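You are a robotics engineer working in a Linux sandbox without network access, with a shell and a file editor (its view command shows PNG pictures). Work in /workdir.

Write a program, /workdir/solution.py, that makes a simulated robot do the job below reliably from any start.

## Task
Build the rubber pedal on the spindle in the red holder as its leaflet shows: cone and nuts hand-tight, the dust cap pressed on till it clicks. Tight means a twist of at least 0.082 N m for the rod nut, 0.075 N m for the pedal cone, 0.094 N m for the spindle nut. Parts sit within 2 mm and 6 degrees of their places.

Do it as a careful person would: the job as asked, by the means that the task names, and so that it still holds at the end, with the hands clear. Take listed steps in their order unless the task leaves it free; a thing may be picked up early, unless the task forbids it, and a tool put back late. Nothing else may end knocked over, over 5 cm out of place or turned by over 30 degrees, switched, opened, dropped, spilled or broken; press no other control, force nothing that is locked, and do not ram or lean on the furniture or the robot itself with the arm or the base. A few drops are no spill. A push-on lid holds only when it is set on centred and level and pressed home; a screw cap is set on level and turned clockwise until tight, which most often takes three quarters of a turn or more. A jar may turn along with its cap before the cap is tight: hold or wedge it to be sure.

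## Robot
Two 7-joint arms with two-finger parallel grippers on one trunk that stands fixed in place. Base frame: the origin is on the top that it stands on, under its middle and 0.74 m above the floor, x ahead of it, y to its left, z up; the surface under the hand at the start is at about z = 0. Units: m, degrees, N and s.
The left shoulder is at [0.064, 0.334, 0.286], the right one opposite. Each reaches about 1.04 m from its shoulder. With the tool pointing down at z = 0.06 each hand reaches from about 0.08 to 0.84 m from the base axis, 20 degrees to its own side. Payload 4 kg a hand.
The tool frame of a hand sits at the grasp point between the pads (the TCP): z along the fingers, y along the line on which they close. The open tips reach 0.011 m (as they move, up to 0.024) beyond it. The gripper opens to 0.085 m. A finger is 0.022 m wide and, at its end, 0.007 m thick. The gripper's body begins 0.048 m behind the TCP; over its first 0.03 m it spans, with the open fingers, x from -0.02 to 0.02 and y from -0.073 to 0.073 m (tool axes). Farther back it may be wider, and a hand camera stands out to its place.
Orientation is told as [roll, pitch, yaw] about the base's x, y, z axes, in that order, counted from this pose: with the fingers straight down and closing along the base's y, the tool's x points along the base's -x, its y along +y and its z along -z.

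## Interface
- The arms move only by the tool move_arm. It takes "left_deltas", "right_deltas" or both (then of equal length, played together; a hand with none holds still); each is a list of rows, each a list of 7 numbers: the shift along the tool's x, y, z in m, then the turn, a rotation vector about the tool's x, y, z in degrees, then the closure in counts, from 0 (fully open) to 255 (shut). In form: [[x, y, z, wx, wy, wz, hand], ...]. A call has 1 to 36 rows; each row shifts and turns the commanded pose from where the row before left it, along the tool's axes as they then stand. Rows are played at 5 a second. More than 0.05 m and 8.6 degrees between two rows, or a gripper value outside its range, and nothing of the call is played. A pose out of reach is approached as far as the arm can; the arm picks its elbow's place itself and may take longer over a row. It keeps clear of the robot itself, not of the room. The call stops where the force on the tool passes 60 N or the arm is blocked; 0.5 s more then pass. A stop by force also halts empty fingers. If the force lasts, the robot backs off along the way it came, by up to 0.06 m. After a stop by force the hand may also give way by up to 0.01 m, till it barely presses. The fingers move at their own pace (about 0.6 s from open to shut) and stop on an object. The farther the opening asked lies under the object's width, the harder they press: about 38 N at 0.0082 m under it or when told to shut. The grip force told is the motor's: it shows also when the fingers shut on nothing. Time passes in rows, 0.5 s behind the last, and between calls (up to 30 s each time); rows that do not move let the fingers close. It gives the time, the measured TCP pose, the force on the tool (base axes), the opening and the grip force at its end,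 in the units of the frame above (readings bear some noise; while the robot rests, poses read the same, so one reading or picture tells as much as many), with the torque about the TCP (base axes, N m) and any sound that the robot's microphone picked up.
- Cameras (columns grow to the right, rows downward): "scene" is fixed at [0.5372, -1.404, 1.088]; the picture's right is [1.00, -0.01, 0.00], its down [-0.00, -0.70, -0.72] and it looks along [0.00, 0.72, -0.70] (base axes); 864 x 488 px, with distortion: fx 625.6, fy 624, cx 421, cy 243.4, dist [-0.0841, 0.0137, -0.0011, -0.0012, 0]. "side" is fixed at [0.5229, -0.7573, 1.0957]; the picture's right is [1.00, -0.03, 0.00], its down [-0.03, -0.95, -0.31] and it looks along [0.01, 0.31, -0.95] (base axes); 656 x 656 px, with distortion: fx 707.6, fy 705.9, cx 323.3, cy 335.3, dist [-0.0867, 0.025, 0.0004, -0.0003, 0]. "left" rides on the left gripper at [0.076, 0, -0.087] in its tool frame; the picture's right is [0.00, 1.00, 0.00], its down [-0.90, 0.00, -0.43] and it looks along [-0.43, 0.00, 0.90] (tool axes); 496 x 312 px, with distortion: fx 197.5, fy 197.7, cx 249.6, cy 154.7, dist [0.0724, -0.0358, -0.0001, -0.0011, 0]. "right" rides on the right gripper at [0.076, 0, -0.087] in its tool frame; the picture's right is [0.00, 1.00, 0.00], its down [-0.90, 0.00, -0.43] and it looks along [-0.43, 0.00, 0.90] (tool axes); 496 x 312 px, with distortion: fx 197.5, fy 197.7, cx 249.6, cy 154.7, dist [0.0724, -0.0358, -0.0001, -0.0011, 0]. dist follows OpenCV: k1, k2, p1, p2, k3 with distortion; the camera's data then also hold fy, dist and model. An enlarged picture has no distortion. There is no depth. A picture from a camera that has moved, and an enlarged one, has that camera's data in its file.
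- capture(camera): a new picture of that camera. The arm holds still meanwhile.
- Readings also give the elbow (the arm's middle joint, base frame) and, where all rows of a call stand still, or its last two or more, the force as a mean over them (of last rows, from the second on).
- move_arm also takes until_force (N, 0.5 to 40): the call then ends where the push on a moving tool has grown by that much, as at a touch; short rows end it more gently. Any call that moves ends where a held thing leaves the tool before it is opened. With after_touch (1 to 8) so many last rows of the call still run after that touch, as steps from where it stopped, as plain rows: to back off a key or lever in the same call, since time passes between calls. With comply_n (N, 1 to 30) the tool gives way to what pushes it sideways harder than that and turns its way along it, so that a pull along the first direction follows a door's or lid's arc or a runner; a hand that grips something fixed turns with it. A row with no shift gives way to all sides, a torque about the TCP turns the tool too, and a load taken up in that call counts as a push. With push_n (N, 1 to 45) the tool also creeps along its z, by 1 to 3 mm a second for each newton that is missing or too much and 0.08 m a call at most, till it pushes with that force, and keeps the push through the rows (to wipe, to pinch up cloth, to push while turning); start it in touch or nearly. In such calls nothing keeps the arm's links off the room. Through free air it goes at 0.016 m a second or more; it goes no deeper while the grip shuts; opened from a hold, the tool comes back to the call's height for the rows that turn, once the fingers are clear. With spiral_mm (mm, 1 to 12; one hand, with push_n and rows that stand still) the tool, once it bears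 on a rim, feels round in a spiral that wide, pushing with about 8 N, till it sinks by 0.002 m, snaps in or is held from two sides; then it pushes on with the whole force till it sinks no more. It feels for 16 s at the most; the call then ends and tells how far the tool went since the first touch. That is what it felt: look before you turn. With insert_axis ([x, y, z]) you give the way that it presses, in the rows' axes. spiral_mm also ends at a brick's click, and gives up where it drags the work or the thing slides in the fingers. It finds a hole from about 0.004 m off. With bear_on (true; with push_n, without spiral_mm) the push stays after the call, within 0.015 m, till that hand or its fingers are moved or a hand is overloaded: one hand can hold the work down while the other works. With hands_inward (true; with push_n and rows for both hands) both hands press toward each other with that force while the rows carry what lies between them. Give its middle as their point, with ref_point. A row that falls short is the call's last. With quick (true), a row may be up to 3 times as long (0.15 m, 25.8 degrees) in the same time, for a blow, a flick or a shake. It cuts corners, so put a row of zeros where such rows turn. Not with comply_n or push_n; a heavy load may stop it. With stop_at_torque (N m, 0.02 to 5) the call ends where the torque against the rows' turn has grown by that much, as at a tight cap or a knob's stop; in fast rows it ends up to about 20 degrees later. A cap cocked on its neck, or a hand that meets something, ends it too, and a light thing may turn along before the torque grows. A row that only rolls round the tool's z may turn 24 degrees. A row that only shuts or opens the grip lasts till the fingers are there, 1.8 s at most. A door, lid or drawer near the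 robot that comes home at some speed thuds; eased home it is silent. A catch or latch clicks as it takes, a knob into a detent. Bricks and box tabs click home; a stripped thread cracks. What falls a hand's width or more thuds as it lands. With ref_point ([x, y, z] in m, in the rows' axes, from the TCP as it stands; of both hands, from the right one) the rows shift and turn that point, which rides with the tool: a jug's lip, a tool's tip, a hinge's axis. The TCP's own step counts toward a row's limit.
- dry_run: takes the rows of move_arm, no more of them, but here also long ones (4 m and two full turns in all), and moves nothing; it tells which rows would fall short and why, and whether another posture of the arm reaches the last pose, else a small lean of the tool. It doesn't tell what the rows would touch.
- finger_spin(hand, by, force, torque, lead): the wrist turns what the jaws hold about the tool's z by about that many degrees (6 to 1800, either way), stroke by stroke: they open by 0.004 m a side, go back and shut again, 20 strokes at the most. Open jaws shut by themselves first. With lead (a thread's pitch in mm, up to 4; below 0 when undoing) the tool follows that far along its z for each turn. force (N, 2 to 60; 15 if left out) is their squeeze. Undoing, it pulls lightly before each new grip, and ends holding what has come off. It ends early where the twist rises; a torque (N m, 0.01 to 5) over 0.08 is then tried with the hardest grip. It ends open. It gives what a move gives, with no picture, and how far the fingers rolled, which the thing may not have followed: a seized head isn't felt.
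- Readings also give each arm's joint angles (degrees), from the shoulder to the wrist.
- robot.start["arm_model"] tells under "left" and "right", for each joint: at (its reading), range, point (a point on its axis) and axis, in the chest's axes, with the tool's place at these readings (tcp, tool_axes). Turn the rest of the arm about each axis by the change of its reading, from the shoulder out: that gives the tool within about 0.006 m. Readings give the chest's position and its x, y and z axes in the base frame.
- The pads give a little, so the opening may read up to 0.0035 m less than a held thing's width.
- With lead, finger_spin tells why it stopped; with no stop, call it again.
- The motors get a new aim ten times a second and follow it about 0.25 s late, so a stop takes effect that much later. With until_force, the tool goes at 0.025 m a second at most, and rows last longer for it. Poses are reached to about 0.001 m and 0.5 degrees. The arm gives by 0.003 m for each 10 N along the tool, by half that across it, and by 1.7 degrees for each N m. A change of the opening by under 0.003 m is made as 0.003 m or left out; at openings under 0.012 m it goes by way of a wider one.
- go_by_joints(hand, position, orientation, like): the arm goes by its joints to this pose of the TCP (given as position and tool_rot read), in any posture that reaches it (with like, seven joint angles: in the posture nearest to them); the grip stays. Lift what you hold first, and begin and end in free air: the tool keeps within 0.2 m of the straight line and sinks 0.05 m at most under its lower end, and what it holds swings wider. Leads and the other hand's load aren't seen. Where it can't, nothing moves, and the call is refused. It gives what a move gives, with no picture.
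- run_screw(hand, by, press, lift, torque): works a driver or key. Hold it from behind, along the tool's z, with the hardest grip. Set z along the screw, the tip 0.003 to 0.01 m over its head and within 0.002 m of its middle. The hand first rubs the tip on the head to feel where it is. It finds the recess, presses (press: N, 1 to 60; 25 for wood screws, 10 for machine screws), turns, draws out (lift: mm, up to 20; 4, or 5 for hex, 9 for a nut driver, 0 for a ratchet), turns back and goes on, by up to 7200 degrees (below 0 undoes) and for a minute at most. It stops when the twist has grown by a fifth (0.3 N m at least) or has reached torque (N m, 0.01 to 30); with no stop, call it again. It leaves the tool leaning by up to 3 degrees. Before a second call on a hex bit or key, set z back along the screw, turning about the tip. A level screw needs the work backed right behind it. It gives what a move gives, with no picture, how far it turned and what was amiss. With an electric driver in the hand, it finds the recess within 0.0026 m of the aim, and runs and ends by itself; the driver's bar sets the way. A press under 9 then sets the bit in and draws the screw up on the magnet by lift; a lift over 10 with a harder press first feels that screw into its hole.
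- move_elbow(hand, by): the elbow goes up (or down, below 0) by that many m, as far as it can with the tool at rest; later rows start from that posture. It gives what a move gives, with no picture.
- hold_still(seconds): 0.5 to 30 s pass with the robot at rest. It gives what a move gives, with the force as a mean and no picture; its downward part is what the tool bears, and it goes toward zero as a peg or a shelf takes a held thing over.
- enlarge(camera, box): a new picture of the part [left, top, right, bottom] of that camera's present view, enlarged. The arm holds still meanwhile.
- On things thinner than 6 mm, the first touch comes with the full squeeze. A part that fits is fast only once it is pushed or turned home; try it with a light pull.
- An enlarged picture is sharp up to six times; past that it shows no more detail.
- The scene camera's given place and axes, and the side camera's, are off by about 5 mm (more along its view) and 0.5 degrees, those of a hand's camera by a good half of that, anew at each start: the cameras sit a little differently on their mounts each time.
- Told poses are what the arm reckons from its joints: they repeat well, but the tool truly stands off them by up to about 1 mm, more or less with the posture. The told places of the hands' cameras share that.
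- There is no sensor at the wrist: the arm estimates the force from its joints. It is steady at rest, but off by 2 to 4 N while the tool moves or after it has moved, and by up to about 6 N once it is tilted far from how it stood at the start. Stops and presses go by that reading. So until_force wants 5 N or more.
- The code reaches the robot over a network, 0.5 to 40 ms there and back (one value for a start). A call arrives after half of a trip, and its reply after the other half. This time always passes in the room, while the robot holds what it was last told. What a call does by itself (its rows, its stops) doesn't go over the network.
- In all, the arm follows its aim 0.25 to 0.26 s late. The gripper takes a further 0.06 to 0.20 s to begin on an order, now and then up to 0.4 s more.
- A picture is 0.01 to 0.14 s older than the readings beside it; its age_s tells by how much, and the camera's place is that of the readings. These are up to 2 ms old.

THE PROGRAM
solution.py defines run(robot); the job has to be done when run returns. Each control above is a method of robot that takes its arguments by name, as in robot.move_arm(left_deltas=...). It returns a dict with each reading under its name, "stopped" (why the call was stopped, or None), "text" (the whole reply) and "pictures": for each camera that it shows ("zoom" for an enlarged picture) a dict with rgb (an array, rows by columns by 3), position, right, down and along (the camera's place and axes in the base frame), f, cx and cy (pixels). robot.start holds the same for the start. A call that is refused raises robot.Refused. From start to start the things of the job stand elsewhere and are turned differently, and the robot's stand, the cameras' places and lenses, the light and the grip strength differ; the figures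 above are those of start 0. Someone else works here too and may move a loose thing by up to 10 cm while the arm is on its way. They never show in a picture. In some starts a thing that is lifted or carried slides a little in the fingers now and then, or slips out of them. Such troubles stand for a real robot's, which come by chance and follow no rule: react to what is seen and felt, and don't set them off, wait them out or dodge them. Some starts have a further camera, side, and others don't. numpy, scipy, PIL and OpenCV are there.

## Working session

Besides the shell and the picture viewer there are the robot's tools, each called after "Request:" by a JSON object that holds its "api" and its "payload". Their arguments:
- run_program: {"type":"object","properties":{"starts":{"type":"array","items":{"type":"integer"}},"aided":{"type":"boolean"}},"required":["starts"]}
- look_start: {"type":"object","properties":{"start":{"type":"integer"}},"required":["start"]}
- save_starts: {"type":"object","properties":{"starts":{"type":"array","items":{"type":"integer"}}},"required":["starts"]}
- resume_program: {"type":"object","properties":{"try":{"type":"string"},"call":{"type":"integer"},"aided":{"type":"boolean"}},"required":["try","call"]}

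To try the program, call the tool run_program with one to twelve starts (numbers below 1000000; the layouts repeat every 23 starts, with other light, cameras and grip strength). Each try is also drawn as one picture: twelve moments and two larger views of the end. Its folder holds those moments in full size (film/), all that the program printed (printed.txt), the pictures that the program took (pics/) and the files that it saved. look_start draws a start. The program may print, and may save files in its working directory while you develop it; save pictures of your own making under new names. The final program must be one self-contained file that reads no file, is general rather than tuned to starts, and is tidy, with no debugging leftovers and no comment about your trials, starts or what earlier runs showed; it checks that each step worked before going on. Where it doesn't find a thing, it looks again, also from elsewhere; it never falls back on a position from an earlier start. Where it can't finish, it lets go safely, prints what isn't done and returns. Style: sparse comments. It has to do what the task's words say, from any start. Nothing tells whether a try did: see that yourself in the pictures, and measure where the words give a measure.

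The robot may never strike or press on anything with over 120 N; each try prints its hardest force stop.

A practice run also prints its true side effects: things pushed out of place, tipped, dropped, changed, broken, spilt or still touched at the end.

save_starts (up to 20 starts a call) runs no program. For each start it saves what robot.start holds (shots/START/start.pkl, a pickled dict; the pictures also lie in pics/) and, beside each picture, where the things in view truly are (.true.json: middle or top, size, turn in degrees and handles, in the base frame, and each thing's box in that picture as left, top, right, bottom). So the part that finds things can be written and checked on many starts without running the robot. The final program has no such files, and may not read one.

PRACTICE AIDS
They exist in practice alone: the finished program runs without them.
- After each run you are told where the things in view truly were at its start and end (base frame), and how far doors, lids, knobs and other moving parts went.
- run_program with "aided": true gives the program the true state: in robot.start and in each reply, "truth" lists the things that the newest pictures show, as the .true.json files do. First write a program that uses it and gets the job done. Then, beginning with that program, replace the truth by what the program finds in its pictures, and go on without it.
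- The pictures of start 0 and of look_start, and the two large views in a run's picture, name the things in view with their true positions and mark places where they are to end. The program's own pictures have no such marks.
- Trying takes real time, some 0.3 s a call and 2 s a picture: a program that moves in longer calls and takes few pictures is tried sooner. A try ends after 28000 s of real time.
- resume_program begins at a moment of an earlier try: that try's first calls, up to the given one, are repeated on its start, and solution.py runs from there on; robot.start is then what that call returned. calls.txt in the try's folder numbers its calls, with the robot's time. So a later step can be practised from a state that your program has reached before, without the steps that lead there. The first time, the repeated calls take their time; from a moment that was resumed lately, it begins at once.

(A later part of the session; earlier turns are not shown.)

Request:
{"api": "run_program", "payload": {"starts": [0,1,2,3,4,5,6,7,8,9,10,11], "aided": true}}

```text
start 0: the program ran to its end; ended at 1622 s after 742 calls; force stops 0; side effects: none; picture: runs/037_start0/film.png
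truly, at the start (base frame, m): dust seal middle [0.404, -0.333, 0.021], turned -36.0 degrees; pedal ball race middle [0.438, -0.358, 0.021], turned -36.0 degrees; inner plate middle [0.521, -0.26, 0.043], turned -55.0 degrees; pedal barrel middle [0.567, -0.233, 0.033], turned -3.0 degrees; tread block middle [0.587, -0.174, 0.033], turned 4.0 degrees; tread block middle [0.635, -0.262, 0.033], turned 73.0 degrees; pedal reflector middle [0.748, -0.331, 0.031], turned -46.0 degrees; pedal reflector middle [0.783, -0.366, 0.031], turned -46.0 degrees; outer plate middle [0.863, -0.455, 0.014], turned -45.0 degrees; race cup middle [0.703, -0.356, 0.005], turned -46.0 degrees; pedal ball race middle [0.472, -0.382, 0.021], turned -36.0 degrees; brass washer middle [0.506, -0.407, 0.02], turned -36.0 degrees; rod nut middle [0.488, -0.534, 0.004], turned 63.0 degrees; rod nut middle [0.842, -0.503, 0.004], turned 98.0 degrees; pedal cone middle [0.836, -0.632, 0.007], turned -120.0 degrees; spindle nut middle [0.74, -0.51, 0.004], turned -163.0 degrees
truly, at the end (base frame, m): dust seal middle [0.658, -0.389, 0.032], turned -7.0 degrees; pedal ball race middle [0.657, -0.389, 0.036], turned 51.0 degrees; inner plate middle [0.658, -0.389, 0.077], turned -45.0 degrees; pedal barrel middle [0.658, -0.389, 0.074], turned -16.0 degrees; tread block middle [0.679, -0.41, 0.074], turned -46.0 degrees; tread block middle [0.637, -0.368, 0.074], turned 133.0 degrees; pedal reflector middle [0.684, -0.415, 0.081], turned -46.0 degrees; pedal reflector middle [0.632, -0.363, 0.081], turned -46.0 degrees; outer plate middle [0.658, -0.389, 0.108], turned -44.0 degrees; race cup middle [0.658, -0.389, 0.112], turned 74.0 degrees; pedal ball race middle [0.658, -0.389, 0.114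], turned -32.0 degrees; brass washer middle [0.658, -0.389, 0.129], turned -34.0 degrees; rod nut middle [0.678, -0.409, 0.114], turned 18.0 degrees; rod nut middle [0.637, -0.369, 0.114], turned 80.0 degrees; pedal cone middle [0.658, -0.389, 0.121], turned -105.0 degrees; spindle nut middle [0.658, -0.389, 0.133], turned 119.0 degrees
mode B
ALL DONE 1617.2

start 1: the program ran to its end; ended at 1781 s after 777 calls; force stops 0; side effects: none; picture: runs/037_start1/film.png
truly, at the start (base frame, m): dust seal middle [0.433, -0.249, 0.021], turned -61.0 degrees; pedal ball race middle [0.453, -0.285, 0.021], turned -61.0 degrees; inner plate middle [0.554, -0.396, 0.043], turned -134.0 degrees; pedal barrel middle [0.52, -0.225, 0.033], turned 160.0 degrees; tread block middle [0.476, -0.123, 0.033], turned -42.0 degrees; tread block middle [0.525, -0.008, 0.033], turned -139.0 degrees; pedal reflector middle [0.784, -0.333, 0.031], turned -35.0 degrees; pedal reflector middle [0.825, -0.361, 0.031], turned -35.0 degrees; outer plate middle [0.921, -0.482, 0.014], turned -54.0 degrees; race cup middle [0.669, -0.439, 0.005], turned 24.0 degrees; pedal ball race middle [0.473, -0.322, 0.021], turned -61.0 degrees; brass washer middle [0.493, -0.359, 0.02], turned -61.0 degrees; rod nut middle [0.733, -0.394, 0.004], turned -49.0 degrees; rod nut middle [0.592, -0.214, 0.004], turned -95.0 degrees; pedal cone middle [0.656, -0.193, 0.007], turned -68.0 degrees; spindle nut middle [0.709, -0.67, 0.004], turned -121.0 degrees
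truly, at the end (base frame, m): dust seal middle [0.658, -0.318, 0.032], turned 160.0 degrees; pedal ball race middle [0.658, -0.318, 0.036], turned 25.0 degrees; inner plate middle [0.657, -0.319, 0.077], turned -46.0 degrees; pedal barrel middle [0.657, -0.318, 0.074], turned 146.0 degrees; tread block middle [0.678, -0.34, 0.074], turned -47.0 degrees; tread block middle [0.638, -0.297, 0.074], turned 132.0 degrees; pedal reflector middle [0.684, -0.345, 0.081], turned -47.0 degrees; pedal reflector middle [0.633, -0.292, 0.081], turned -48.0 degrees; outer plate middle [0.658, -0.319, 0.108], turned -47.0 degrees; race cup middle [0.658, -0.319, 0.112], turned -22.0 degrees; pedal ball race middle [0.658, -0.318, 0.114], turned 122.0 degrees; brass washer middle [0.658, -0.318, 0.129], turned -66.0 degrees; rod nut middle [0.637, -0.298, 0.114], turned -38.0 degrees; rod nut middle [0.677, -0.34, 0.114], turned -158.0 degrees; pedal cone middle [0.658, -0.318, 0.121], turned 41.0 degrees; spindle nut middle [0.658, -0.318, 0.133], turned -179.0 degrees
mode B
TROUBLE 15 the spindle nut does not come tight
ALL DONE 1776.5

start 2: the program ran to its end; ended at 1730 s after 805 calls; force stops 0; side effects: none; picture: runs/037_start2/film.png
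truly, at the start (base frame, m): dust seal middle [0.411, -0.263, 0.021], turned -50.0 degrees; pedal ball race middle [0.438, -0.295, 0.021], turned -50.0 degrees; inner plate middle [0.712, -0.455, 0.043], turned 42.0 degrees; pedal barrel middle [0.59, -0.508, 0.033], turned -18.0 degrees; tread block middle [0.533, -0.418, 0.033], turned 98.0 degrees; tread block middle [0.604, -0.115, 0.033], turned 137.0 degrees; pedal reflector middle [0.77, -0.33, 0.031], turned -72.0 degrees; pedal reflector middle [0.785, -0.377, 0.031], turned -72.0 degrees; outer plate middle [0.918, -0.447, 0.014], turned -59.0 degrees; race cup middle [1.012, -0.367, 0.005], turned 37.0 degrees; pedal ball race middle [0.465, -0.327, 0.021], turned -50.0 degrees; brass washer middle [0.492, -0.36, 0.02], turned -50.0 degrees; rod nut middle [0.629, -0.411, 0.004], turned 131.0 degrees; rod nut middle [0.759, -0.531, 0.004], turned 128.0 degrees; pedal cone middle [0.55, -0.179, 0.007], turned 74.0 degrees; spindle nut middle [0.606, -0.549, 0.004], turned -180.0 degrees
truly, at the end (base frame, m): dust seal middle [0.658, -0.318, 0.032], turned -34.0 degrees; pedal ball race middle [0.658, -0.318, 0.036], turned 41.0 degrees; inner plate middle [0.657, -0.318, 0.077], turned 134.0 degrees; pedal barrel middle [0.658, -0.318, 0.074], turned -2.0 degrees; tread block middle [0.678, -0.34, 0.074], turned -46.0 degrees; tread block middle [0.638, -0.297, 0.074], turned 134.0 degrees; pedal reflector middle [0.683, -0.344, 0.081], turned -46.0 degrees; pedal reflector middle [0.633, -0.292, 0.081], turned -46.0 degrees; outer plate middle [0.658, -0.319, 0.109], turned -46.0 degrees; race cup middle [0.658, -0.319, 0.112], turned -60.0 degrees; pedal ball race middle [0.658, -0.318, 0.114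], turned -62.0 degrees; brass washer middle [0.658, -0.318, 0.129], turned -53.0 degrees; rod nut middle [0.677, -0.34, 0.114], turned 88.0 degrees; rod nut middle [0.637, -0.298, 0.114], turned 92.0 degrees; pedal cone middle [0.658, -0.318, 0.121], turned -46.0 degrees; spindle nut middle [0.658, -0.318, 0.133], turned 143.0 degrees
mode B
TROUBLE 15 the spindle nut is not at its seat
ALL DONE 1725.4

start 3: the program ran to its end; ended at 1647 s after 760 calls; force stops 0; side effects: none; picture: runs/037_start3/film.png
truly, at the start (base frame, m): dust seal middle [0.362, -0.256, 0.021], turned -45.0 degrees; pedal ball race middle [0.392, -0.286, 0.021], turned -45.0 degrees; inner plate middle [0.58, -0.245, 0.043], turned -150.0 degrees; pedal barrel middle [0.725, -0.394, 0.033], turned 149.0 degrees; tread block middle [0.575, -0.353, 0.033], turned -53.0 degrees; tread block middle [0.373, -0.174, 0.033], turned 59.0 degrees; pedal reflector middle [0.782, -0.331, 0.031], turned -45.0 degrees; pedal reflector middle [0.817, -0.367, 0.031], turned -45.0 degrees; outer plate middle [0.906, -0.485, 0.014], turned -39.0 degrees; race cup middle [0.524, -0.457, 0.005], turned -112.0 degrees; pedal ball race middle [0.421, -0.315, 0.021], turned -45.0 degrees; brass washer middle [0.451, -0.345, 0.02], turned -45.0 degrees; rod nut middle [0.482, -0.177, 0.004], turned 124.0 degrees; rod nut middle [0.609, -0.136, 0.004], turned 168.0 degrees; pedal cone middle [0.633, -0.538, 0.007], turned -125.0 degrees; spindle nut middle [0.655, -0.205, 0.004], turned 11.0 degrees
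truly, at the end (base frame, m): dust seal middle [0.658, -0.318, 0.032], turned 166.0 degrees; pedal ball race middle [0.658, -0.318, 0.036], turned -121.0 degrees; inner plate middle [0.657, -0.318, 0.077], turned -46.0 degrees; pedal barrel middle [0.658, -0.318, 0.074], turned 147.0 degrees; tread block middle [0.637, -0.296, 0.074], turned 135.0 degrees; tread block middle [0.677, -0.339, 0.074], turned -45.0 degrees; pedal reflector middle [0.682, -0.344, 0.081], turned -45.0 degrees; pedal reflector middle [0.631, -0.291, 0.081], turned -46.0 degrees; outer plate middle [0.657, -0.318, 0.108], turned -46.0 degrees; race cup middle [0.657, -0.318, 0.112], turned -98.0 degrees; pedal ball race middle [0.657, -0.318, 0.114], turned -42.0 degrees; brass washer middle [0.658, -0.318, 0.128], turned -49.0 degrees; rod nut middle [0.677, -0.339, 0.114], turned 22.0 degrees; rod nut middle [0.637, -0.297, 0.114], turned -12.0 degrees; pedal cone middle [0.658, -0.318, 0.121], turned -110.0 degrees; spindle nut middle [0.658, -0.318, 0.133], turned -126.0 degrees
mode B
ALL DONE 1642.2

start 4: the program ran to its end; ended at 1629 s after 758 calls; force stops 0; side effects: none; picture: runs/037_start4/film.png
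truly, at the start (base frame, m): dust seal middle [0.358, -0.239, 0.021], turned -40.0 degrees; pedal ball race middle [0.39, -0.266, 0.021], turned -40.0 degrees; inner plate middle [0.524, -0.125, 0.043], turned 109.0 degrees; pedal barrel middle [0.599, -0.241, 0.033], turned 49.0 degrees; tread block middle [0.503, -0.274, 0.033], turned -18.0 degrees; tread block middle [0.568, -0.344, 0.033], turned 163.0 degrees; pedal reflector middle [0.72, -0.266, 0.031], turned -49.0 degrees; pedal reflector middle [0.753, -0.304, 0.031], turned -49.0 degrees; outer plate middle [0.842, -0.567, 0.014], turned -10.0 degrees; race cup middle [0.692, -0.563, 0.005], turned -165.0 degrees; pedal ball race middle [0.422, -0.293, 0.021], turned -40.0 degrees; brass washer middle [0.454, -0.32, 0.02], turned -40.0 degrees; rod nut middle [0.515, -0.226, 0.004], turned 110.0 degrees; rod nut middle [0.998, -0.404, 0.004], turned -169.0 degrees; pedal cone middle [0.815, -0.365, 0.007], turned -169.0 degrees; spindle nut middle [0.551, -0.474, 0.004], turned -132.0 degrees
truly, at the end (base frame, m): dust seal middle [0.658, -0.318, 0.032], turned -16.0 degrees; pedal ball race middle [0.658, -0.318, 0.036], turned 58.0 degrees; inner plate middle [0.657, -0.318, 0.077], turned 136.0 degrees; pedal barrel middle [0.658, -0.318, 0.074], turned 38.0 degrees; tread block middle [0.679, -0.339, 0.074], turned -43.0 degrees; tread block middle [0.637, -0.298, 0.074], turned 137.0 degrees; pedal reflector middle [0.684, -0.344, 0.081], turned -43.0 degrees; pedal reflector middle [0.632, -0.293, 0.081], turned -43.0 degrees; outer plate middle [0.657, -0.318, 0.108], turned -43.0 degrees; race cup middle [0.658, -0.318, 0.112], turned -149.0 degrees; pedal ball race middle [0.658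, -0.318, 0.114], turned -48.0 degrees; brass washer middle [0.658, -0.318, 0.129], turned -38.0 degrees; rod nut middle [0.678, -0.338, 0.114], turned 12.0 degrees; rod nut middle [0.636, -0.298, 0.114], turned 85.0 degrees; pedal cone middle [0.658, -0.318, 0.121], turned -169.0 degrees; spindle nut middle [0.658, -0.318, 0.133], turned -169.0 degrees
mode B
ALL DONE 1624.3

start 5: the program ran to its end; ended at 1365 s after 1310 calls; force stops 0; side effects: none; picture: runs/037_start5/film.png
truly, at the start (base frame, m): dust seal middle [0.39, -0.269, 0.021], turned -44.0 degrees; pedal ball race middle [0.421, -0.298, 0.021], turned -44.0 degrees; inner plate middle [0.544, -0.083, 0.043], turned 68.0 degrees; pedal barrel middle [0.555, -0.433, 0.033], turned -150.0 degrees; tread block middle [0.514, -0.298, 0.033], turned -46.0 degrees; tread block middle [0.57, 0.046, 0.033], turned -160.0 degrees; pedal reflector middle [0.771, -0.397, 0.031], turned -43.0 degrees; pedal reflector middle [0.807, -0.431, 0.031], turned -43.0 degrees; outer plate middle [0.858, -0.505, 0.014], turned -49.0 degrees; race cup middle [0.745, -0.34, 0.005], turned -64.0 degrees; pedal ball race middle [0.451, -0.327, 0.021], turned -44.0 degrees; brass washer middle [0.481, -0.357, 0.02], turned -44.0 degrees; rod nut middle [0.686, -0.217, 0.004], turned -97.0 degrees; rod nut middle [0.626, -0.551, 0.004], turned 135.0 degrees; pedal cone middle [0.612, -0.219, 0.007], turned -6.0 degrees; spindle nut middle [0.684, -0.522, 0.004], turned -77.0 degrees
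truly, at the end (base frame, m): dust seal middle [0.39, -0.269, 0.021], turned -44.0 degrees; pedal ball race middle [0.42, -0.298, 0.021], turned -44.0 degrees; inner plate middle [0.544, -0.083, 0.043], turned 68.0 degrees; pedal barrel middle [0.555, -0.433, 0.033], turned -149.0 degrees; tread block middle [0.514, -0.298, 0.033], turned -46.0 degrees; tread block middle [0.57, 0.046, 0.033], turned -160.0 degrees; pedal reflector middle [0.771, -0.397, 0.031], turned -43.0 degrees; pedal reflector middle [0.807, -0.431, 0.031], turned -43.0 degrees; outer plate middle [0.858, -0.505, 0.014], turned -49.0 degrees; race cup middle [0.745, -0.34, 0.005], turned -64.0 degrees; pedal ball race middle [0.451, -0.327, 0.021], turned -44.0 degrees; brass washer middle [0.631, -0.365, 0.009], turned -122.0 degrees; rod nut middle [0.686, -0.217, 0.004], turned -97.0 degrees; rod nut middle [0.626, -0.551, 0.004], turned 135.0 degrees; pedal cone middle [0.612, -0.219, 0.007], turned -6.0 degrees; spindle nut middle [0.684, -0.522, 0.004], turned -77.0 degrees
mode W
GAVE UP 0 a pose is out of reach

start 6: the program ran to its end; ended at 1220 s after 948 calls; force stops 0; side effects: none; picture: runs/037_start6/film.png
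truly, at the start (base frame, m): dust seal middle [0.385, -0.257, 0.021], turned -22.0 degrees; pedal ball race middle [0.424, -0.272, 0.021], turned -22.0 degrees; inner plate middle [0.649, -0.29, 0.043], turned -5.0 degrees; pedal barrel middle [0.632, -0.213, 0.033], turned 135.0 degrees; tread block middle [0.567, -0.21, 0.033], turned -137.0 degrees; tread block middle [0.613, -0.461, 0.033], turned 45.0 degrees; pedal reflector middle [0.768, -0.45, 0.031], turned -40.0 degrees; pedal reflector middle [0.807, -0.482, 0.031], turned -40.0 degrees; outer plate middle [0.903, -0.532, 0.014], turned -46.0 degrees; race cup middle [0.819, -0.6, 0.005], turned -12.0 degrees; pedal ball race middle [0.463, -0.288, 0.021], turned -22.0 degrees; brass washer middle [0.501, -0.304, 0.02], turned -22.0 degrees; rod nut middle [0.412, -0.437, 0.004], turned -142.0 degrees; rod nut middle [0.735, -0.345, 0.004], turned 33.0 degrees; pedal cone middle [0.721, -0.505, 0.007], turned -132.0 degrees; spindle nut middle [0.571, -0.423, 0.004], turned -136.0 degrees
truly, at the end (base frame, m): dust seal middle [0.385, -0.257, 0.021], turned -22.0 degrees; pedal ball race middle [0.424, -0.272, 0.021], turned -22.0 degrees; inner plate middle [0.649, -0.29, 0.043], turned -5.0 degrees; pedal barrel middle [0.632, -0.213, 0.033], turned 135.0 degrees; tread block middle [0.567, -0.21, 0.033], turned -137.0 degrees; tread block middle [0.613, -0.461, 0.033], turned 45.0 degrees; pedal reflector middle [0.768, -0.45, 0.031], turned -40.0 degrees; pedal reflector middle [0.807, -0.482, 0.031], turned -40.0 degrees; outer plate middle [0.903, -0.532, 0.014], turned -46.0 degrees; race cup middle [0.819, -0.6, 0.005], turned -12.0 degrees; pedal ball race middle [0.463, -0.288,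 0.021], turned -22.0 degrees; brass washer middle [0.855, -0.661, 0.001], turned 122.0 degrees; rod nut middle [0.412, -0.437, 0.004], turned -142.0 degrees; rod nut middle [0.735, -0.345, 0.004], turned 33.0 degrees; pedal cone middle [0.721, -0.505, 0.007], turned -132.0 degrees; spindle nut middle [0.571, -0.423, 0.004], turned -136.0 degrees
mode W
ALL DONE 1213.6

start 7: the program ran to its end; ended at 1307 s after 1039 calls; force stops 0; side effects: none; picture: runs/037_start7/film.png
truly, at the start (base frame, m): dust seal middle [0.352, -0.278, 0.021], turned -49.0 degrees; pedal ball race middle [0.38, -0.31, 0.021], turned -49.0 degrees; inner plate middle [0.498, -0.422, 0.043], turned -161.0 degrees; pedal barrel middle [0.483, -0.203, 0.033], turned -26.0 degrees; tread block middle [0.521, -0.117, 0.033], turned 94.0 degrees; tread block middle [0.731, -0.227, 0.033], turned -138.0 degrees; pedal reflector middle [0.746, -0.458, 0.031], turned -10.0 degrees; pedal reflector middle [0.796, -0.467, 0.031], turned -10.0 degrees; outer plate middle [0.951, -0.418, 0.014], turned -54.0 degrees; race cup middle [0.923, -0.514, 0.005], turned -97.0 degrees; pedal ball race middle [0.407, -0.342, 0.021], turned -49.0 degrees; brass washer middle [0.435, -0.374, 0.02], turned -49.0 degrees; rod nut middle [0.788, -0.283, 0.004], turned 113.0 degrees; rod nut middle [0.571, -0.497, 0.004], turned 163.0 degrees; pedal cone middle [0.661, -0.22, 0.007], turned -94.0 degrees; spindle nut middle [0.63, -0.521, 0.004], turned -55.0 degrees
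truly, at the end (base frame, m): dust seal middle [0.352, -0.278, 0.021], turned -49.0 degrees; pedal ball race middle [0.38, -0.31, 0.021], turned -49.0 degrees; inner plate middle [0.498, -0.422, 0.043], turned -161.0 degrees; pedal barrel middle [0.483, -0.203, 0.033], turned -26.0 degrees; tread block middle [0.521, -0.117, 0.033], turned 94.0 degrees; tread block middle [0.731, -0.227, 0.033], turned -138.0 degrees; pedal reflector middle [0.746, -0.458, 0.031], turned -10.0 degrees; pedal reflector middle [0.796, -0.467, 0.031], turned -10.0 degrees; outer plate middle [0.951, -0.418, 0.014], turned -54.0 degrees; race cup middle [0.923, -0.514, 0.005], turned -97.0 degrees; pedal ball race middle [0.407, -0.342, 0.021], turned -49.0 degrees; brass washer middle [0.636, -0.026, 0.001], turned -83.0 degrees; rod nut middle [0.788, -0.283, 0.004], turned 113.0 degrees; rod nut middle [0.571, -0.497, 0.004], turned 163.0 degrees; pedal cone middle [0.719, -0.194, 0.007], turned -102.0 degrees; spindle nut middle [0.63, -0.521, 0.004], turned -55.0 degrees
mode W
ALL DONE 1300.5

start 8: the program ran to its end; ended at 1645 s after 1063 calls; force stops 0; side effects: none; picture: runs/037_start8/film.png
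truly, at the start (base frame, m): dust seal middle [0.48, -0.28, 0.021], turned -79.0 degrees; pedal ball race middle [0.488, -0.321, 0.021], turned -79.0 degrees; inner plate middle [0.702, -0.321, 0.043], turned 106.0 degrees; pedal barrel middle [0.463, -0.203, 0.033], turned 85.0 degrees; tread block middle [0.568, -0.071, 0.033], turned -179.0 degrees; tread block middle [0.295, -0.329, 0.033], turned 98.0 degrees; pedal reflector middle [0.783, -0.402, 0.031], turned -66.0 degrees; pedal reflector middle [0.804, -0.447, 0.031], turned -66.0 degrees; outer plate middle [0.886, -0.508, 0.014], turned -18.0 degrees; race cup middle [0.65, -0.525, 0.005], turned -27.0 degrees; pedal ball race middle [0.496, -0.362, 0.021], turned -79.0 degrees; brass washer middle [0.504, -0.404, 0.02], turned -79.0 degrees; rod nut middle [0.564, -0.576, 0.004], turned -114.0 degrees; rod nut middle [0.948, -0.593, 0.004], turned -63.0 degrees; pedal cone middle [0.67, -0.685, 0.007], turned 36.0 degrees; spindle nut middle [0.721, -0.549, 0.004], turned 23.0 degrees
truly, at the end (base frame, m): dust seal middle [0.482, -0.28, 0.021], turned -80.0 degrees; pedal ball race middle [0.489, -0.321, 0.021], turned -73.0 degrees; inner plate middle [0.702, -0.321, 0.043], turned 106.0 degrees; pedal barrel middle [0.463, -0.203, 0.033], turned 85.0 degrees; tread block middle [0.568, -0.071, 0.033], turned -179.0 degrees; tread block middle [0.295, -0.329, 0.033], turned 98.0 degrees; pedal reflector middle [0.442, -0.331, 0.002], turned -83.0 degrees; pedal reflector middle [0.703, -0.629, 0.002], turned 142.0 degrees; outer plate middle [0.886, -0.508, 0.014], turned -18.0 degrees; race cup middle [0.65, -0.525, 0.005], turned -27.0 degrees; pedal ball race middle [0.58, -0.132,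 0.002], turned 112.0 degrees; brass washer middle [0.504, -0.404, 0.02], turned -80.0 degrees; rod nut middle [0.55, -0.563, 0.004], turned -165.0 degrees; rod nut middle [0.948, -0.592, 0.004], turned -64.0 degrees; pedal cone middle [0.602, -0.248, 0.007], turned 164.0 degrees; spindle nut middle [0.72, -0.549, 0.004], turned 23.0 degrees
mode L
ALL DONE 1639.5

start 9: the program ran to its end; ended at 1134 s after 693 calls; force stops 0; side effects: none; picture: runs/037_start9/film.png
truly, at the start (base frame, m): dust seal middle [0.336, -0.25, 0.021], turned -46.0 degrees; pedal ball race middle [0.365, -0.28, 0.021], turned -46.0 degrees; inner plate middle [0.554, -0.339, 0.043], turned -36.0 degrees; pedal barrel middle [0.509, -0.172, 0.033], turned -10.0 degrees; tread block middle [0.501, -0.1, 0.033], turned 154.0 degrees; tread block middle [0.497, -0.258, 0.033], turned 119.0 degrees; pedal reflector middle [0.754, -0.372, 0.031], turned -68.0 degrees; pedal reflector middle [0.773, -0.419, 0.031], turned -68.0 degrees; outer plate middle [0.889, -0.46, 0.014], turned -45.0 degrees; race cup middle [0.64, -0.446, 0.005], turned 68.0 degrees; pedal ball race middle [0.394, -0.31, 0.021], turned -46.0 degrees; brass washer middle [0.423, -0.34, 0.02], turned -46.0 degrees; rod nut middle [0.579, -0.105, 0.004], turned -173.0 degrees; rod nut middle [0.968, -0.435, 0.004], turned 128.0 degrees; pedal cone middle [0.702, -0.481, 0.007], turned -130.0 degrees; spindle nut middle [0.766, -0.653, 0.004], turned 26.0 degrees
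truly, at the end (base frame, m): dust seal middle [0.354, -0.217, 0.007], turned -43.0 degrees; pedal ball race middle [0.367, -0.273, 0.02], turned -13.0 degrees; inner plate middle [0.554, -0.339, 0.043], turned -36.0 degrees; pedal barrel middle [0.509, -0.172, 0.033], turned -10.0 degrees; tread block middle [0.501, -0.1, 0.033], turned 154.0 degrees; tread block middle [0.497, -0.258, 0.033], turned 119.0 degrees; pedal reflector middle [0.885, -0.387, 0.002], turned 4.0 degrees; pedal reflector middle [0.701, -0.559, 0.002], turned -163.0 degrees; outer plate middle [0.889, -0.46, 0.014], turned -45.0 degrees; race cup middle [0.658, -0.318, 0.043], turned -153.0 degrees; pedal ball race middle [0.587, -0.163, 0.002], turned -164.0 degrees; brass washer middle [0.424, -0.34, 0.02], turned -46.0 degrees; rod nut middle [0.579, -0.105, 0.004], turned -172.0 degrees; rod nut middle [0.968, -0.435, 0.004], turned 128.0 degrees; pedal cone middle [0.768, -0.228, 0.007], turned 63.0 degrees; spindle nut middle [0.766, -0.653, 0.004], turned 26.0 degrees
mode L
ALL DONE 1113.3

start 10: the program ran to its end; ended at 1477 s after 942 calls; force stops 0; side effects: none; picture: runs/037_start10/film.png
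truly, at the start (base frame, m): dust seal middle [0.449, -0.184, 0.021], turned -61.0 degrees; pedal ball race middle [0.47, -0.221, 0.021], turned -61.0 degrees; inner plate middle [0.632, -0.426, 0.043], turned -59.0 degrees; pedal barrel middle [0.508, -0.087, 0.033], turned -157.0 degrees; tread block middle [0.705, -0.219, 0.033], turned -10.0 degrees; tread block middle [0.545, -0.192, 0.033], turned 44.0 degrees; pedal reflector middle [0.739, -0.295, 0.031], turned -48.0 degrees; pedal reflector middle [0.773, -0.332, 0.031], turned -48.0 degrees; outer plate middle [0.904, -0.505, 0.014], turned -26.0 degrees; race cup middle [0.743, -0.552, 0.005], turned -88.0 degrees; pedal ball race middle [0.49, -0.257, 0.021], turned -61.0 degrees; brass washer middle [0.511, -0.294, 0.02], turned -61.0 degrees; rod nut middle [0.746, -0.381, 0.004], turned 159.0 degrees; rod nut middle [0.48, -0.425, 0.004], turned 105.0 degrees; pedal cone middle [0.957, -0.478, 0.007], turned 123.0 degrees; spindle nut middle [0.44, -0.299, 0.004], turned 91.0 degrees
truly, at the end (base frame, m): dust seal middle [0.434, -0.229, 0.007], turned 47.0 degrees; pedal ball race middle [0.842, -0.418, 0.002], turned 139.0 degrees; inner plate middle [0.632, -0.426, 0.043], turned -59.0 degrees; pedal barrel middle [0.508, -0.087, 0.033], turned -157.0 degrees; tread block middle [0.705, -0.219, 0.033], turned -10.0 degrees; tread block middle [0.545, -0.192, 0.033], turned 44.0 degrees; pedal reflector middle [0.731, -0.36, 0.002], turned 118.0 degrees; pedal reflector middle [0.744, -0.46, 0.002], turned -67.0 degrees; outer plate middle [0.904, -0.505, 0.014], turned -26.0 degrees; race cup middle [0.673, -0.531, 0.005], turned 144.0 degrees; pedal ball race middle [0.615, -0.079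, 0.002], turned 178.0 degrees; brass washer middle [0.511, -0.294, 0.02], turned -61.0 degrees; rod nut middle [0.747, -0.381, 0.004], turned 170.0 degrees; rod nut middle [0.482, -0.426, 0.004], turned 93.0 degrees; pedal cone middle [0.616, -0.191, 0.007], turned 142.0 degrees; spindle nut middle [0.446, -0.296, 0.004], turned 86.0 degrees
mode L
ALL DONE 1471.7

start 11: the program ran to its end; ended at 951 s after 566 calls; force stops 0; side effects: pedal seal on the floor; picture: runs/037_start11/film.png
truly, at the start (base frame, m): dust seal middle [0.398, -0.333, 0.021], turned -45.0 degrees; pedal ball race middle [0.428, -0.362, 0.021], turned -45.0 degrees; inner plate middle [0.621, -0.192, 0.043], turned -115.0 degrees; pedal barrel middle [0.742, -0.408, 0.033], turned 104.0 degrees; tread block middle [0.688, -0.237, 0.033], turned 4.0 degrees; tread block middle [0.687, -0.442, 0.033], turned -14.0 degrees; pedal reflector middle [0.82, -0.327, 0.031], turned -77.0 degrees; pedal reflector middle [0.831, -0.376, 0.031], turned -77.0 degrees; outer plate middle [0.794, -0.545, 0.014], turned -22.0 degrees; race cup middle [0.76, -0.466, 0.005], turned 176.0 degrees; pedal ball race middle [0.457, -0.392, 0.021], turned -45.0 degrees; brass washer middle [0.487, -0.422, 0.02], turned -45.0 degrees; rod nut middle [0.747, -0.26, 0.004], turned -78.0 degrees; rod nut middle [0.647, -0.496, 0.004], turned 164.0 degrees; pedal cone middle [0.445, -0.263, 0.007], turned 122.0 degrees; spindle nut middle [0.538, -0.213, 0.004], turned -164.0 degrees
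truly, at the end (base frame, m): dust seal middle [0.481, -0.172, -0.738], turned -6.0 degrees; pedal ball race middle [0.421, -0.365, 0.02], turned -59.0 degrees; inner plate middle [0.621, -0.192, 0.043], turned -115.0 degrees; pedal barrel middle [0.742, -0.408, 0.033], turned 104.0 degrees; tread block middle [0.688, -0.237, 0.033], turned 6.0 degrees; tread block middle [0.687, -0.442, 0.033], turned -14.0 degrees; pedal reflector middle [0.489, -0.205, 0.002], turned -5.0 degrees; pedal reflector middle [0.832, -0.375, 0.031], turned -77.0 degrees; outer plate middle [0.794, -0.545, 0.014], turned -22.0 degrees; race cup middle [0.545, -0.12, 0.005], turned -155.0 degrees; pedal ball race middle [0.516, -0.29, 0.002], turned -93.0 degrees; brass washer middle [0.487, -0.422, 0.02], turned -45.0 degrees; rod nut middle [0.746, -0.26, 0.004], turned -78.0 degrees; rod nut middle [0.666, -0.501, 0.004], turned 170.0 degrees; pedal cone middle [0.602, -0.432, 0.007], turned -2.0 degrees; spindle nut middle [0.537, -0.214, 0.004], turned -155.0 degrees
mode L
ALL DONE 944.9
```

```bash
cd /workdir; grep -E "\] (tighten|spin .*force|HEARD|TROUBLE|STOPPED)" runs/037_start[0-4]/log.txt | cut -c10-190; grep -E "\] spin" runs/037_start[12]/log.txt | tail -22| cut -c10-190
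```

```text
start0/log.txt:[253] STOPPED move_arm stopped in row 8 (right hand): the force on the tool changed by as much as was asked; the commanded pose now lies on the row's line, as far alo
start0/log.txt:[418] tighten True [12.  12.  12.5 12.5 13.5 13.5 12.7 12.5 13.5 13.5 13.2] [-0.5 -1.7 -1.3]
start0/log.txt:[481] tighten True [12.  12.  12.5 13.2 13.5 13.2 12.  13.2 13.5 13.5 12. ] [ 0.8 -0.2  0.2]
start0/log.txt:[609] spin {'force': 40, 'torque': 0.08} 0.00 2 the twist at the wrist rose to the torque asked for [-0.04  0.34 -0.13] 28.80
start0/log.txt:[609] tighten True [18.7 18.7 18.7 18.7 18.7 18.7 18.7 18.7 18.7 18.7 18.7] [ 1.9  1.  -1.2]
start0/log.txt:[700] tighten True [12.7 13.2 13.2 13.2 13.2 13.2 13.5 14.  14.7 14.7 13.5] [ 0.2 -0.4 -0.5]
start0/log.txt:[730] HEARD snap
start1/log.txt:[159] STOPPED move_arm stopped in row 11 (right hand): the force on the tool changed by as much as was asked; the commanded pose now lies on the row's line, as far al
start1/log.txt:[428] tighten True [12.1 12.1 12.5 13.3 13.7 13.7 12.5 12.9 13.7 13.7 12.5] [-0.6 -1.9  0.3]
start1/log.txt:[492] tighten True [12.1 12.5 12.9 13.7 13.7 12.5 12.5 13.7 13.7 12.9 12.5] [-0.2 -1.2  0.6]
start1/log.txt:[617] spin {'force': 40, 'torque': 0.08} 0.00 2 the twist at the wrist rose to the torque asked for [-0.85  0.14  0.87] 28.90
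start1/log.txt:[617] tighten True [18.7 18.7 18.7 18.7 18.7 18.7 18.7 18.7 18.7 18.7 18.7] [0.2 0.9 1.5]
start1/log.txt:[687] TROUBLE 15 the spindle nut does not come tight
start1/log.txt:[731] tighten True [12.9 13.3 13.3 13.3 13.3 13.3 13.7 14.  14.8 14.8 13.7] [0.9 0.8 0.1]
start1/log.txt:[765] HEARD snap
start2/log.txt:[161] STOPPED move_arm stopped in row 11 (right hand): the force on the tool changed by as much as was asked; the commanded pose now lies on the row's line, as far al
start2/log.txt:[162] STOPPED move_arm stopped in row 4 (right hand): the force on the tool changed by as much as was asked; the commanded pose now lies on the row's line, as far alo
start2/log.txt:[163] STOPPED move_arm stopped in row 7 (right hand): the force on the tool changed by as much as was asked; the commanded pose now lies on the row's line, as far alo
start2/log.txt:[428] tighten True [12.  12.  12.4 13.2 13.6 13.2 12.  13.2 13.6 13.6 12. ] [-0.2 -1.3  1.7]
start2/log.txt:[494] tighten True [12.  12.4 13.2 13.6 13.6 12.4 12.8 13.6 13.6 12.8 12.4] [-0.8  0.5  1.1]
start2/log.txt:[625] spin {'force': 40, 'torque': 0.08} 2.00 2 the twist at the wrist rose to the torque asked for [-0.26 -0.24  0.91] 28.80
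start2/log.txt:[625] tighten True [18.8 18.8 18.8 18.8 18.8 18.8 18.8 18.8 18.8 18.8 18.8] [-1.8 -0.1  0.9]
start2/log.txt:[704] TROUBLE 15 the spindle nut is not at its seat
start2/log.txt:[751] tighten True [13.2 13.2 13.2 13.2 13.2 13.6 14.9 14.9 14.  13.2 14.4] [-1.5  1.3  0.9]
start2/log.txt:[792] HEARD snap
start3/log.txt:[105] STOPPED move_arm stopped in row 5 (right hand): the force on the tool changed by as much as was asked; the commanded pose now lies on the row's line, as far alo
start3/log.txt:[170] STOPPED move_arm stopped in row 11 (right hand): the force on the tool changed by as much as was asked; the commanded pose now lies on the row's line, as far al
start3/log.txt:[437] tighten True [12.  12.  12.  12.8 13.7 13.7 12.4 12.8 13.7 13.7 12.4] [ 0.  -0.3  1.1]
start3/log.txt:[502] tighten True [12.  12.  12.4 12.4 12.4 13.7 13.7 13.2 12.  13.2 13.7] [-0.4  0.3  1.5]
start3/log.txt:[530] STOPPED move_arm stopped in row 5 (right hand): the force on the tool changed by as much as was asked; the commanded pose now lies on the row's line, as far alo
start3/log.txt:[625] spin {'force': 40, 'torque': 0.08} 1.00 2 the twist at the wrist rose to the torque asked for [0.06 0.17 0.52] 28.80
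start3/log.txt:[625] tighten True [18.9 18.9 18.9 18.9 18.9 18.9 18.9 18.9 18.9 18.9 18.9] [-0.2 -0.3  0.2]
start3/log.txt:[718] tighten True [12.8 12.8 13.2 13.2 13.2 13.2 13.7 13.7 14.7 14.7 14.1] [ 0.8 -1.   1.7]
start3/log.txt:[746] HEARD snap
start4/log.txt:[425] tighten True [12.1 12.1 12.4 12.7 13.6 13.6 13.6 12.4 12.7 13.6 13.6] [ 1.  -0.3  0.2]
start4/log.txt:[498] tighten True [12.1 12.1 12.4 13.3 13.6 13.6 12.1 12.7 13.6 13.6 12.4] [0.  0.2 0.3]
start4/log.txt:[526] STOPPED move_arm stopped in row 3 (right hand): the force on the tool changed by as much as was asked; the commanded pose now lies on the row's line, as far alo
start4/log.txt:[618] spin {'force': 40, 'torque': 0.08} 0.00 2 the twist at the wrist rose to the torque asked for [ 0.14  0.17 -0.87] 28.80
start4/log.txt:[618] tighten True [18.9 18.9 18.9 18.9 18.9 18.9 18.9 18.9 18.9 18.9 18.9] [0.7 1.3 0.4]
start4/log.txt:[708] tighten True [12.7 12.7 13.3 13.3 13.3 13.3 13.6 14.9 14.9 13.9 13.3] [0.3 0.3 1.5]
start4/log.txt:[745] HEARD snap
start1/log.txt:[469] spin {'torque': 0.05} 2.00 2 the twist at the wrist rose to the torque asked for [0.31 0.78 0.91] 19.10
start1/log.txt:[588] spin {'torque': 0.05} 720.00 5 None [-1.07 -0.57  0.67] 28.90
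start1/log.txt:[590] spin {'torque': 0.05} 720.00 5 None [-0.97 -1.37 -0.43] 28.90
start1/log.txt:[592] spin {'torque': 0.05} 552.00 5 the twist at the wrist rose to the torque asked for [-0.67 -0.67 -0.9 ] 28.90
start1/log.txt:[617] spin {'force': 40, 'torque': 0.08} 0.00 2 the twist at the wrist rose to the torque asked for [-0.85  0.14  0.87] 28.90
start1/log.txt:[679] spin {'torque': 0.05} 720.00 5 None [-0.12  0.45 -3.89] 19.90
start1/log.txt:[681] spin {'torque': 0.05} 3.00 3 it turns too hard, or the strokes slip, at about 0.02 N m [-0.42  0.35  3.01] 12.90
start1/log.txt:[705] spin {'torque': 0.05} 720.00 5 None [-1.22 -0.98 -2.62] 19.90
start1/log.txt:[707] spin {'torque': 0.05} 661.00 6 the twist at the wrist rose to the torque asked for [-1.32 -0.38 -2.42] 19.90
start2/log.txt:[398] spin {'torque': 0.05} 720.00 5 None [ 0.85  2.08 -2.45] 19.20
start2/log.txt:[400] spin {'torque': 0.05} 720.00 5 None [ 0.45 -0.52 -0.95] 19.20
start2/log.txt:[402] spin {'torque': 0.05} 682.00 6 the twist at the wrist rose to the torque asked for [ 0.75 -0.82 -0.95] 19.20
start2/log.txt:[467] spin {'torque': 0.05} 720.00 5 None [ 1.34  0.46 -2.09] 19.20
start2/log.txt:[469] spin {'torque': 0.05} 720.00 5 None [ 0.34  0.06 -3.79] 19.20
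start2/log.txt:[471] spin {'torque': 0.05} 681.00 6 the twist at the wrist rose to the torque asked for [ 0.94  1.16 -1.09] 19.20
start2/log.txt:[598] spin {'torque': 0.05} 720.00 5 None [-0.66 -0.45 -3.78] 28.80
start2/log.txt:[600] spin {'torque': 0.05} 438.00 5 the twist at the wrist rose to the torque asked for [ 0.24 -0.25  0.32] 28.80
start2/log.txt:[625] spin {'force': 40, 'torque': 0.08} 2.00 2 the twist at the wrist rose to the torque asked for [-0.26 -0.24  0.91] 28.80
start2/log.txt:[688] spin {'torque': 0.05} 720.00 5 None [-0.35  0.75 -3.29] 21.20
start2/log.txt:[690] spin {'torque': 0.05} 2.00 2 it turns too hard, or the strokes slip, at about 0.02 N m [-0.05  0.75  3.51] 12.80
start2/log.txt:[726] spin {'torque': 0.05} 720.00 5 None [-1.    0.49 -2.56] 21.20
start2/log.txt:[728] spin {'torque': 0.05} 661.00 6 the twist at the wrist rose to the torque asked for [-1.8   0.59 -2.86] 20.40
```

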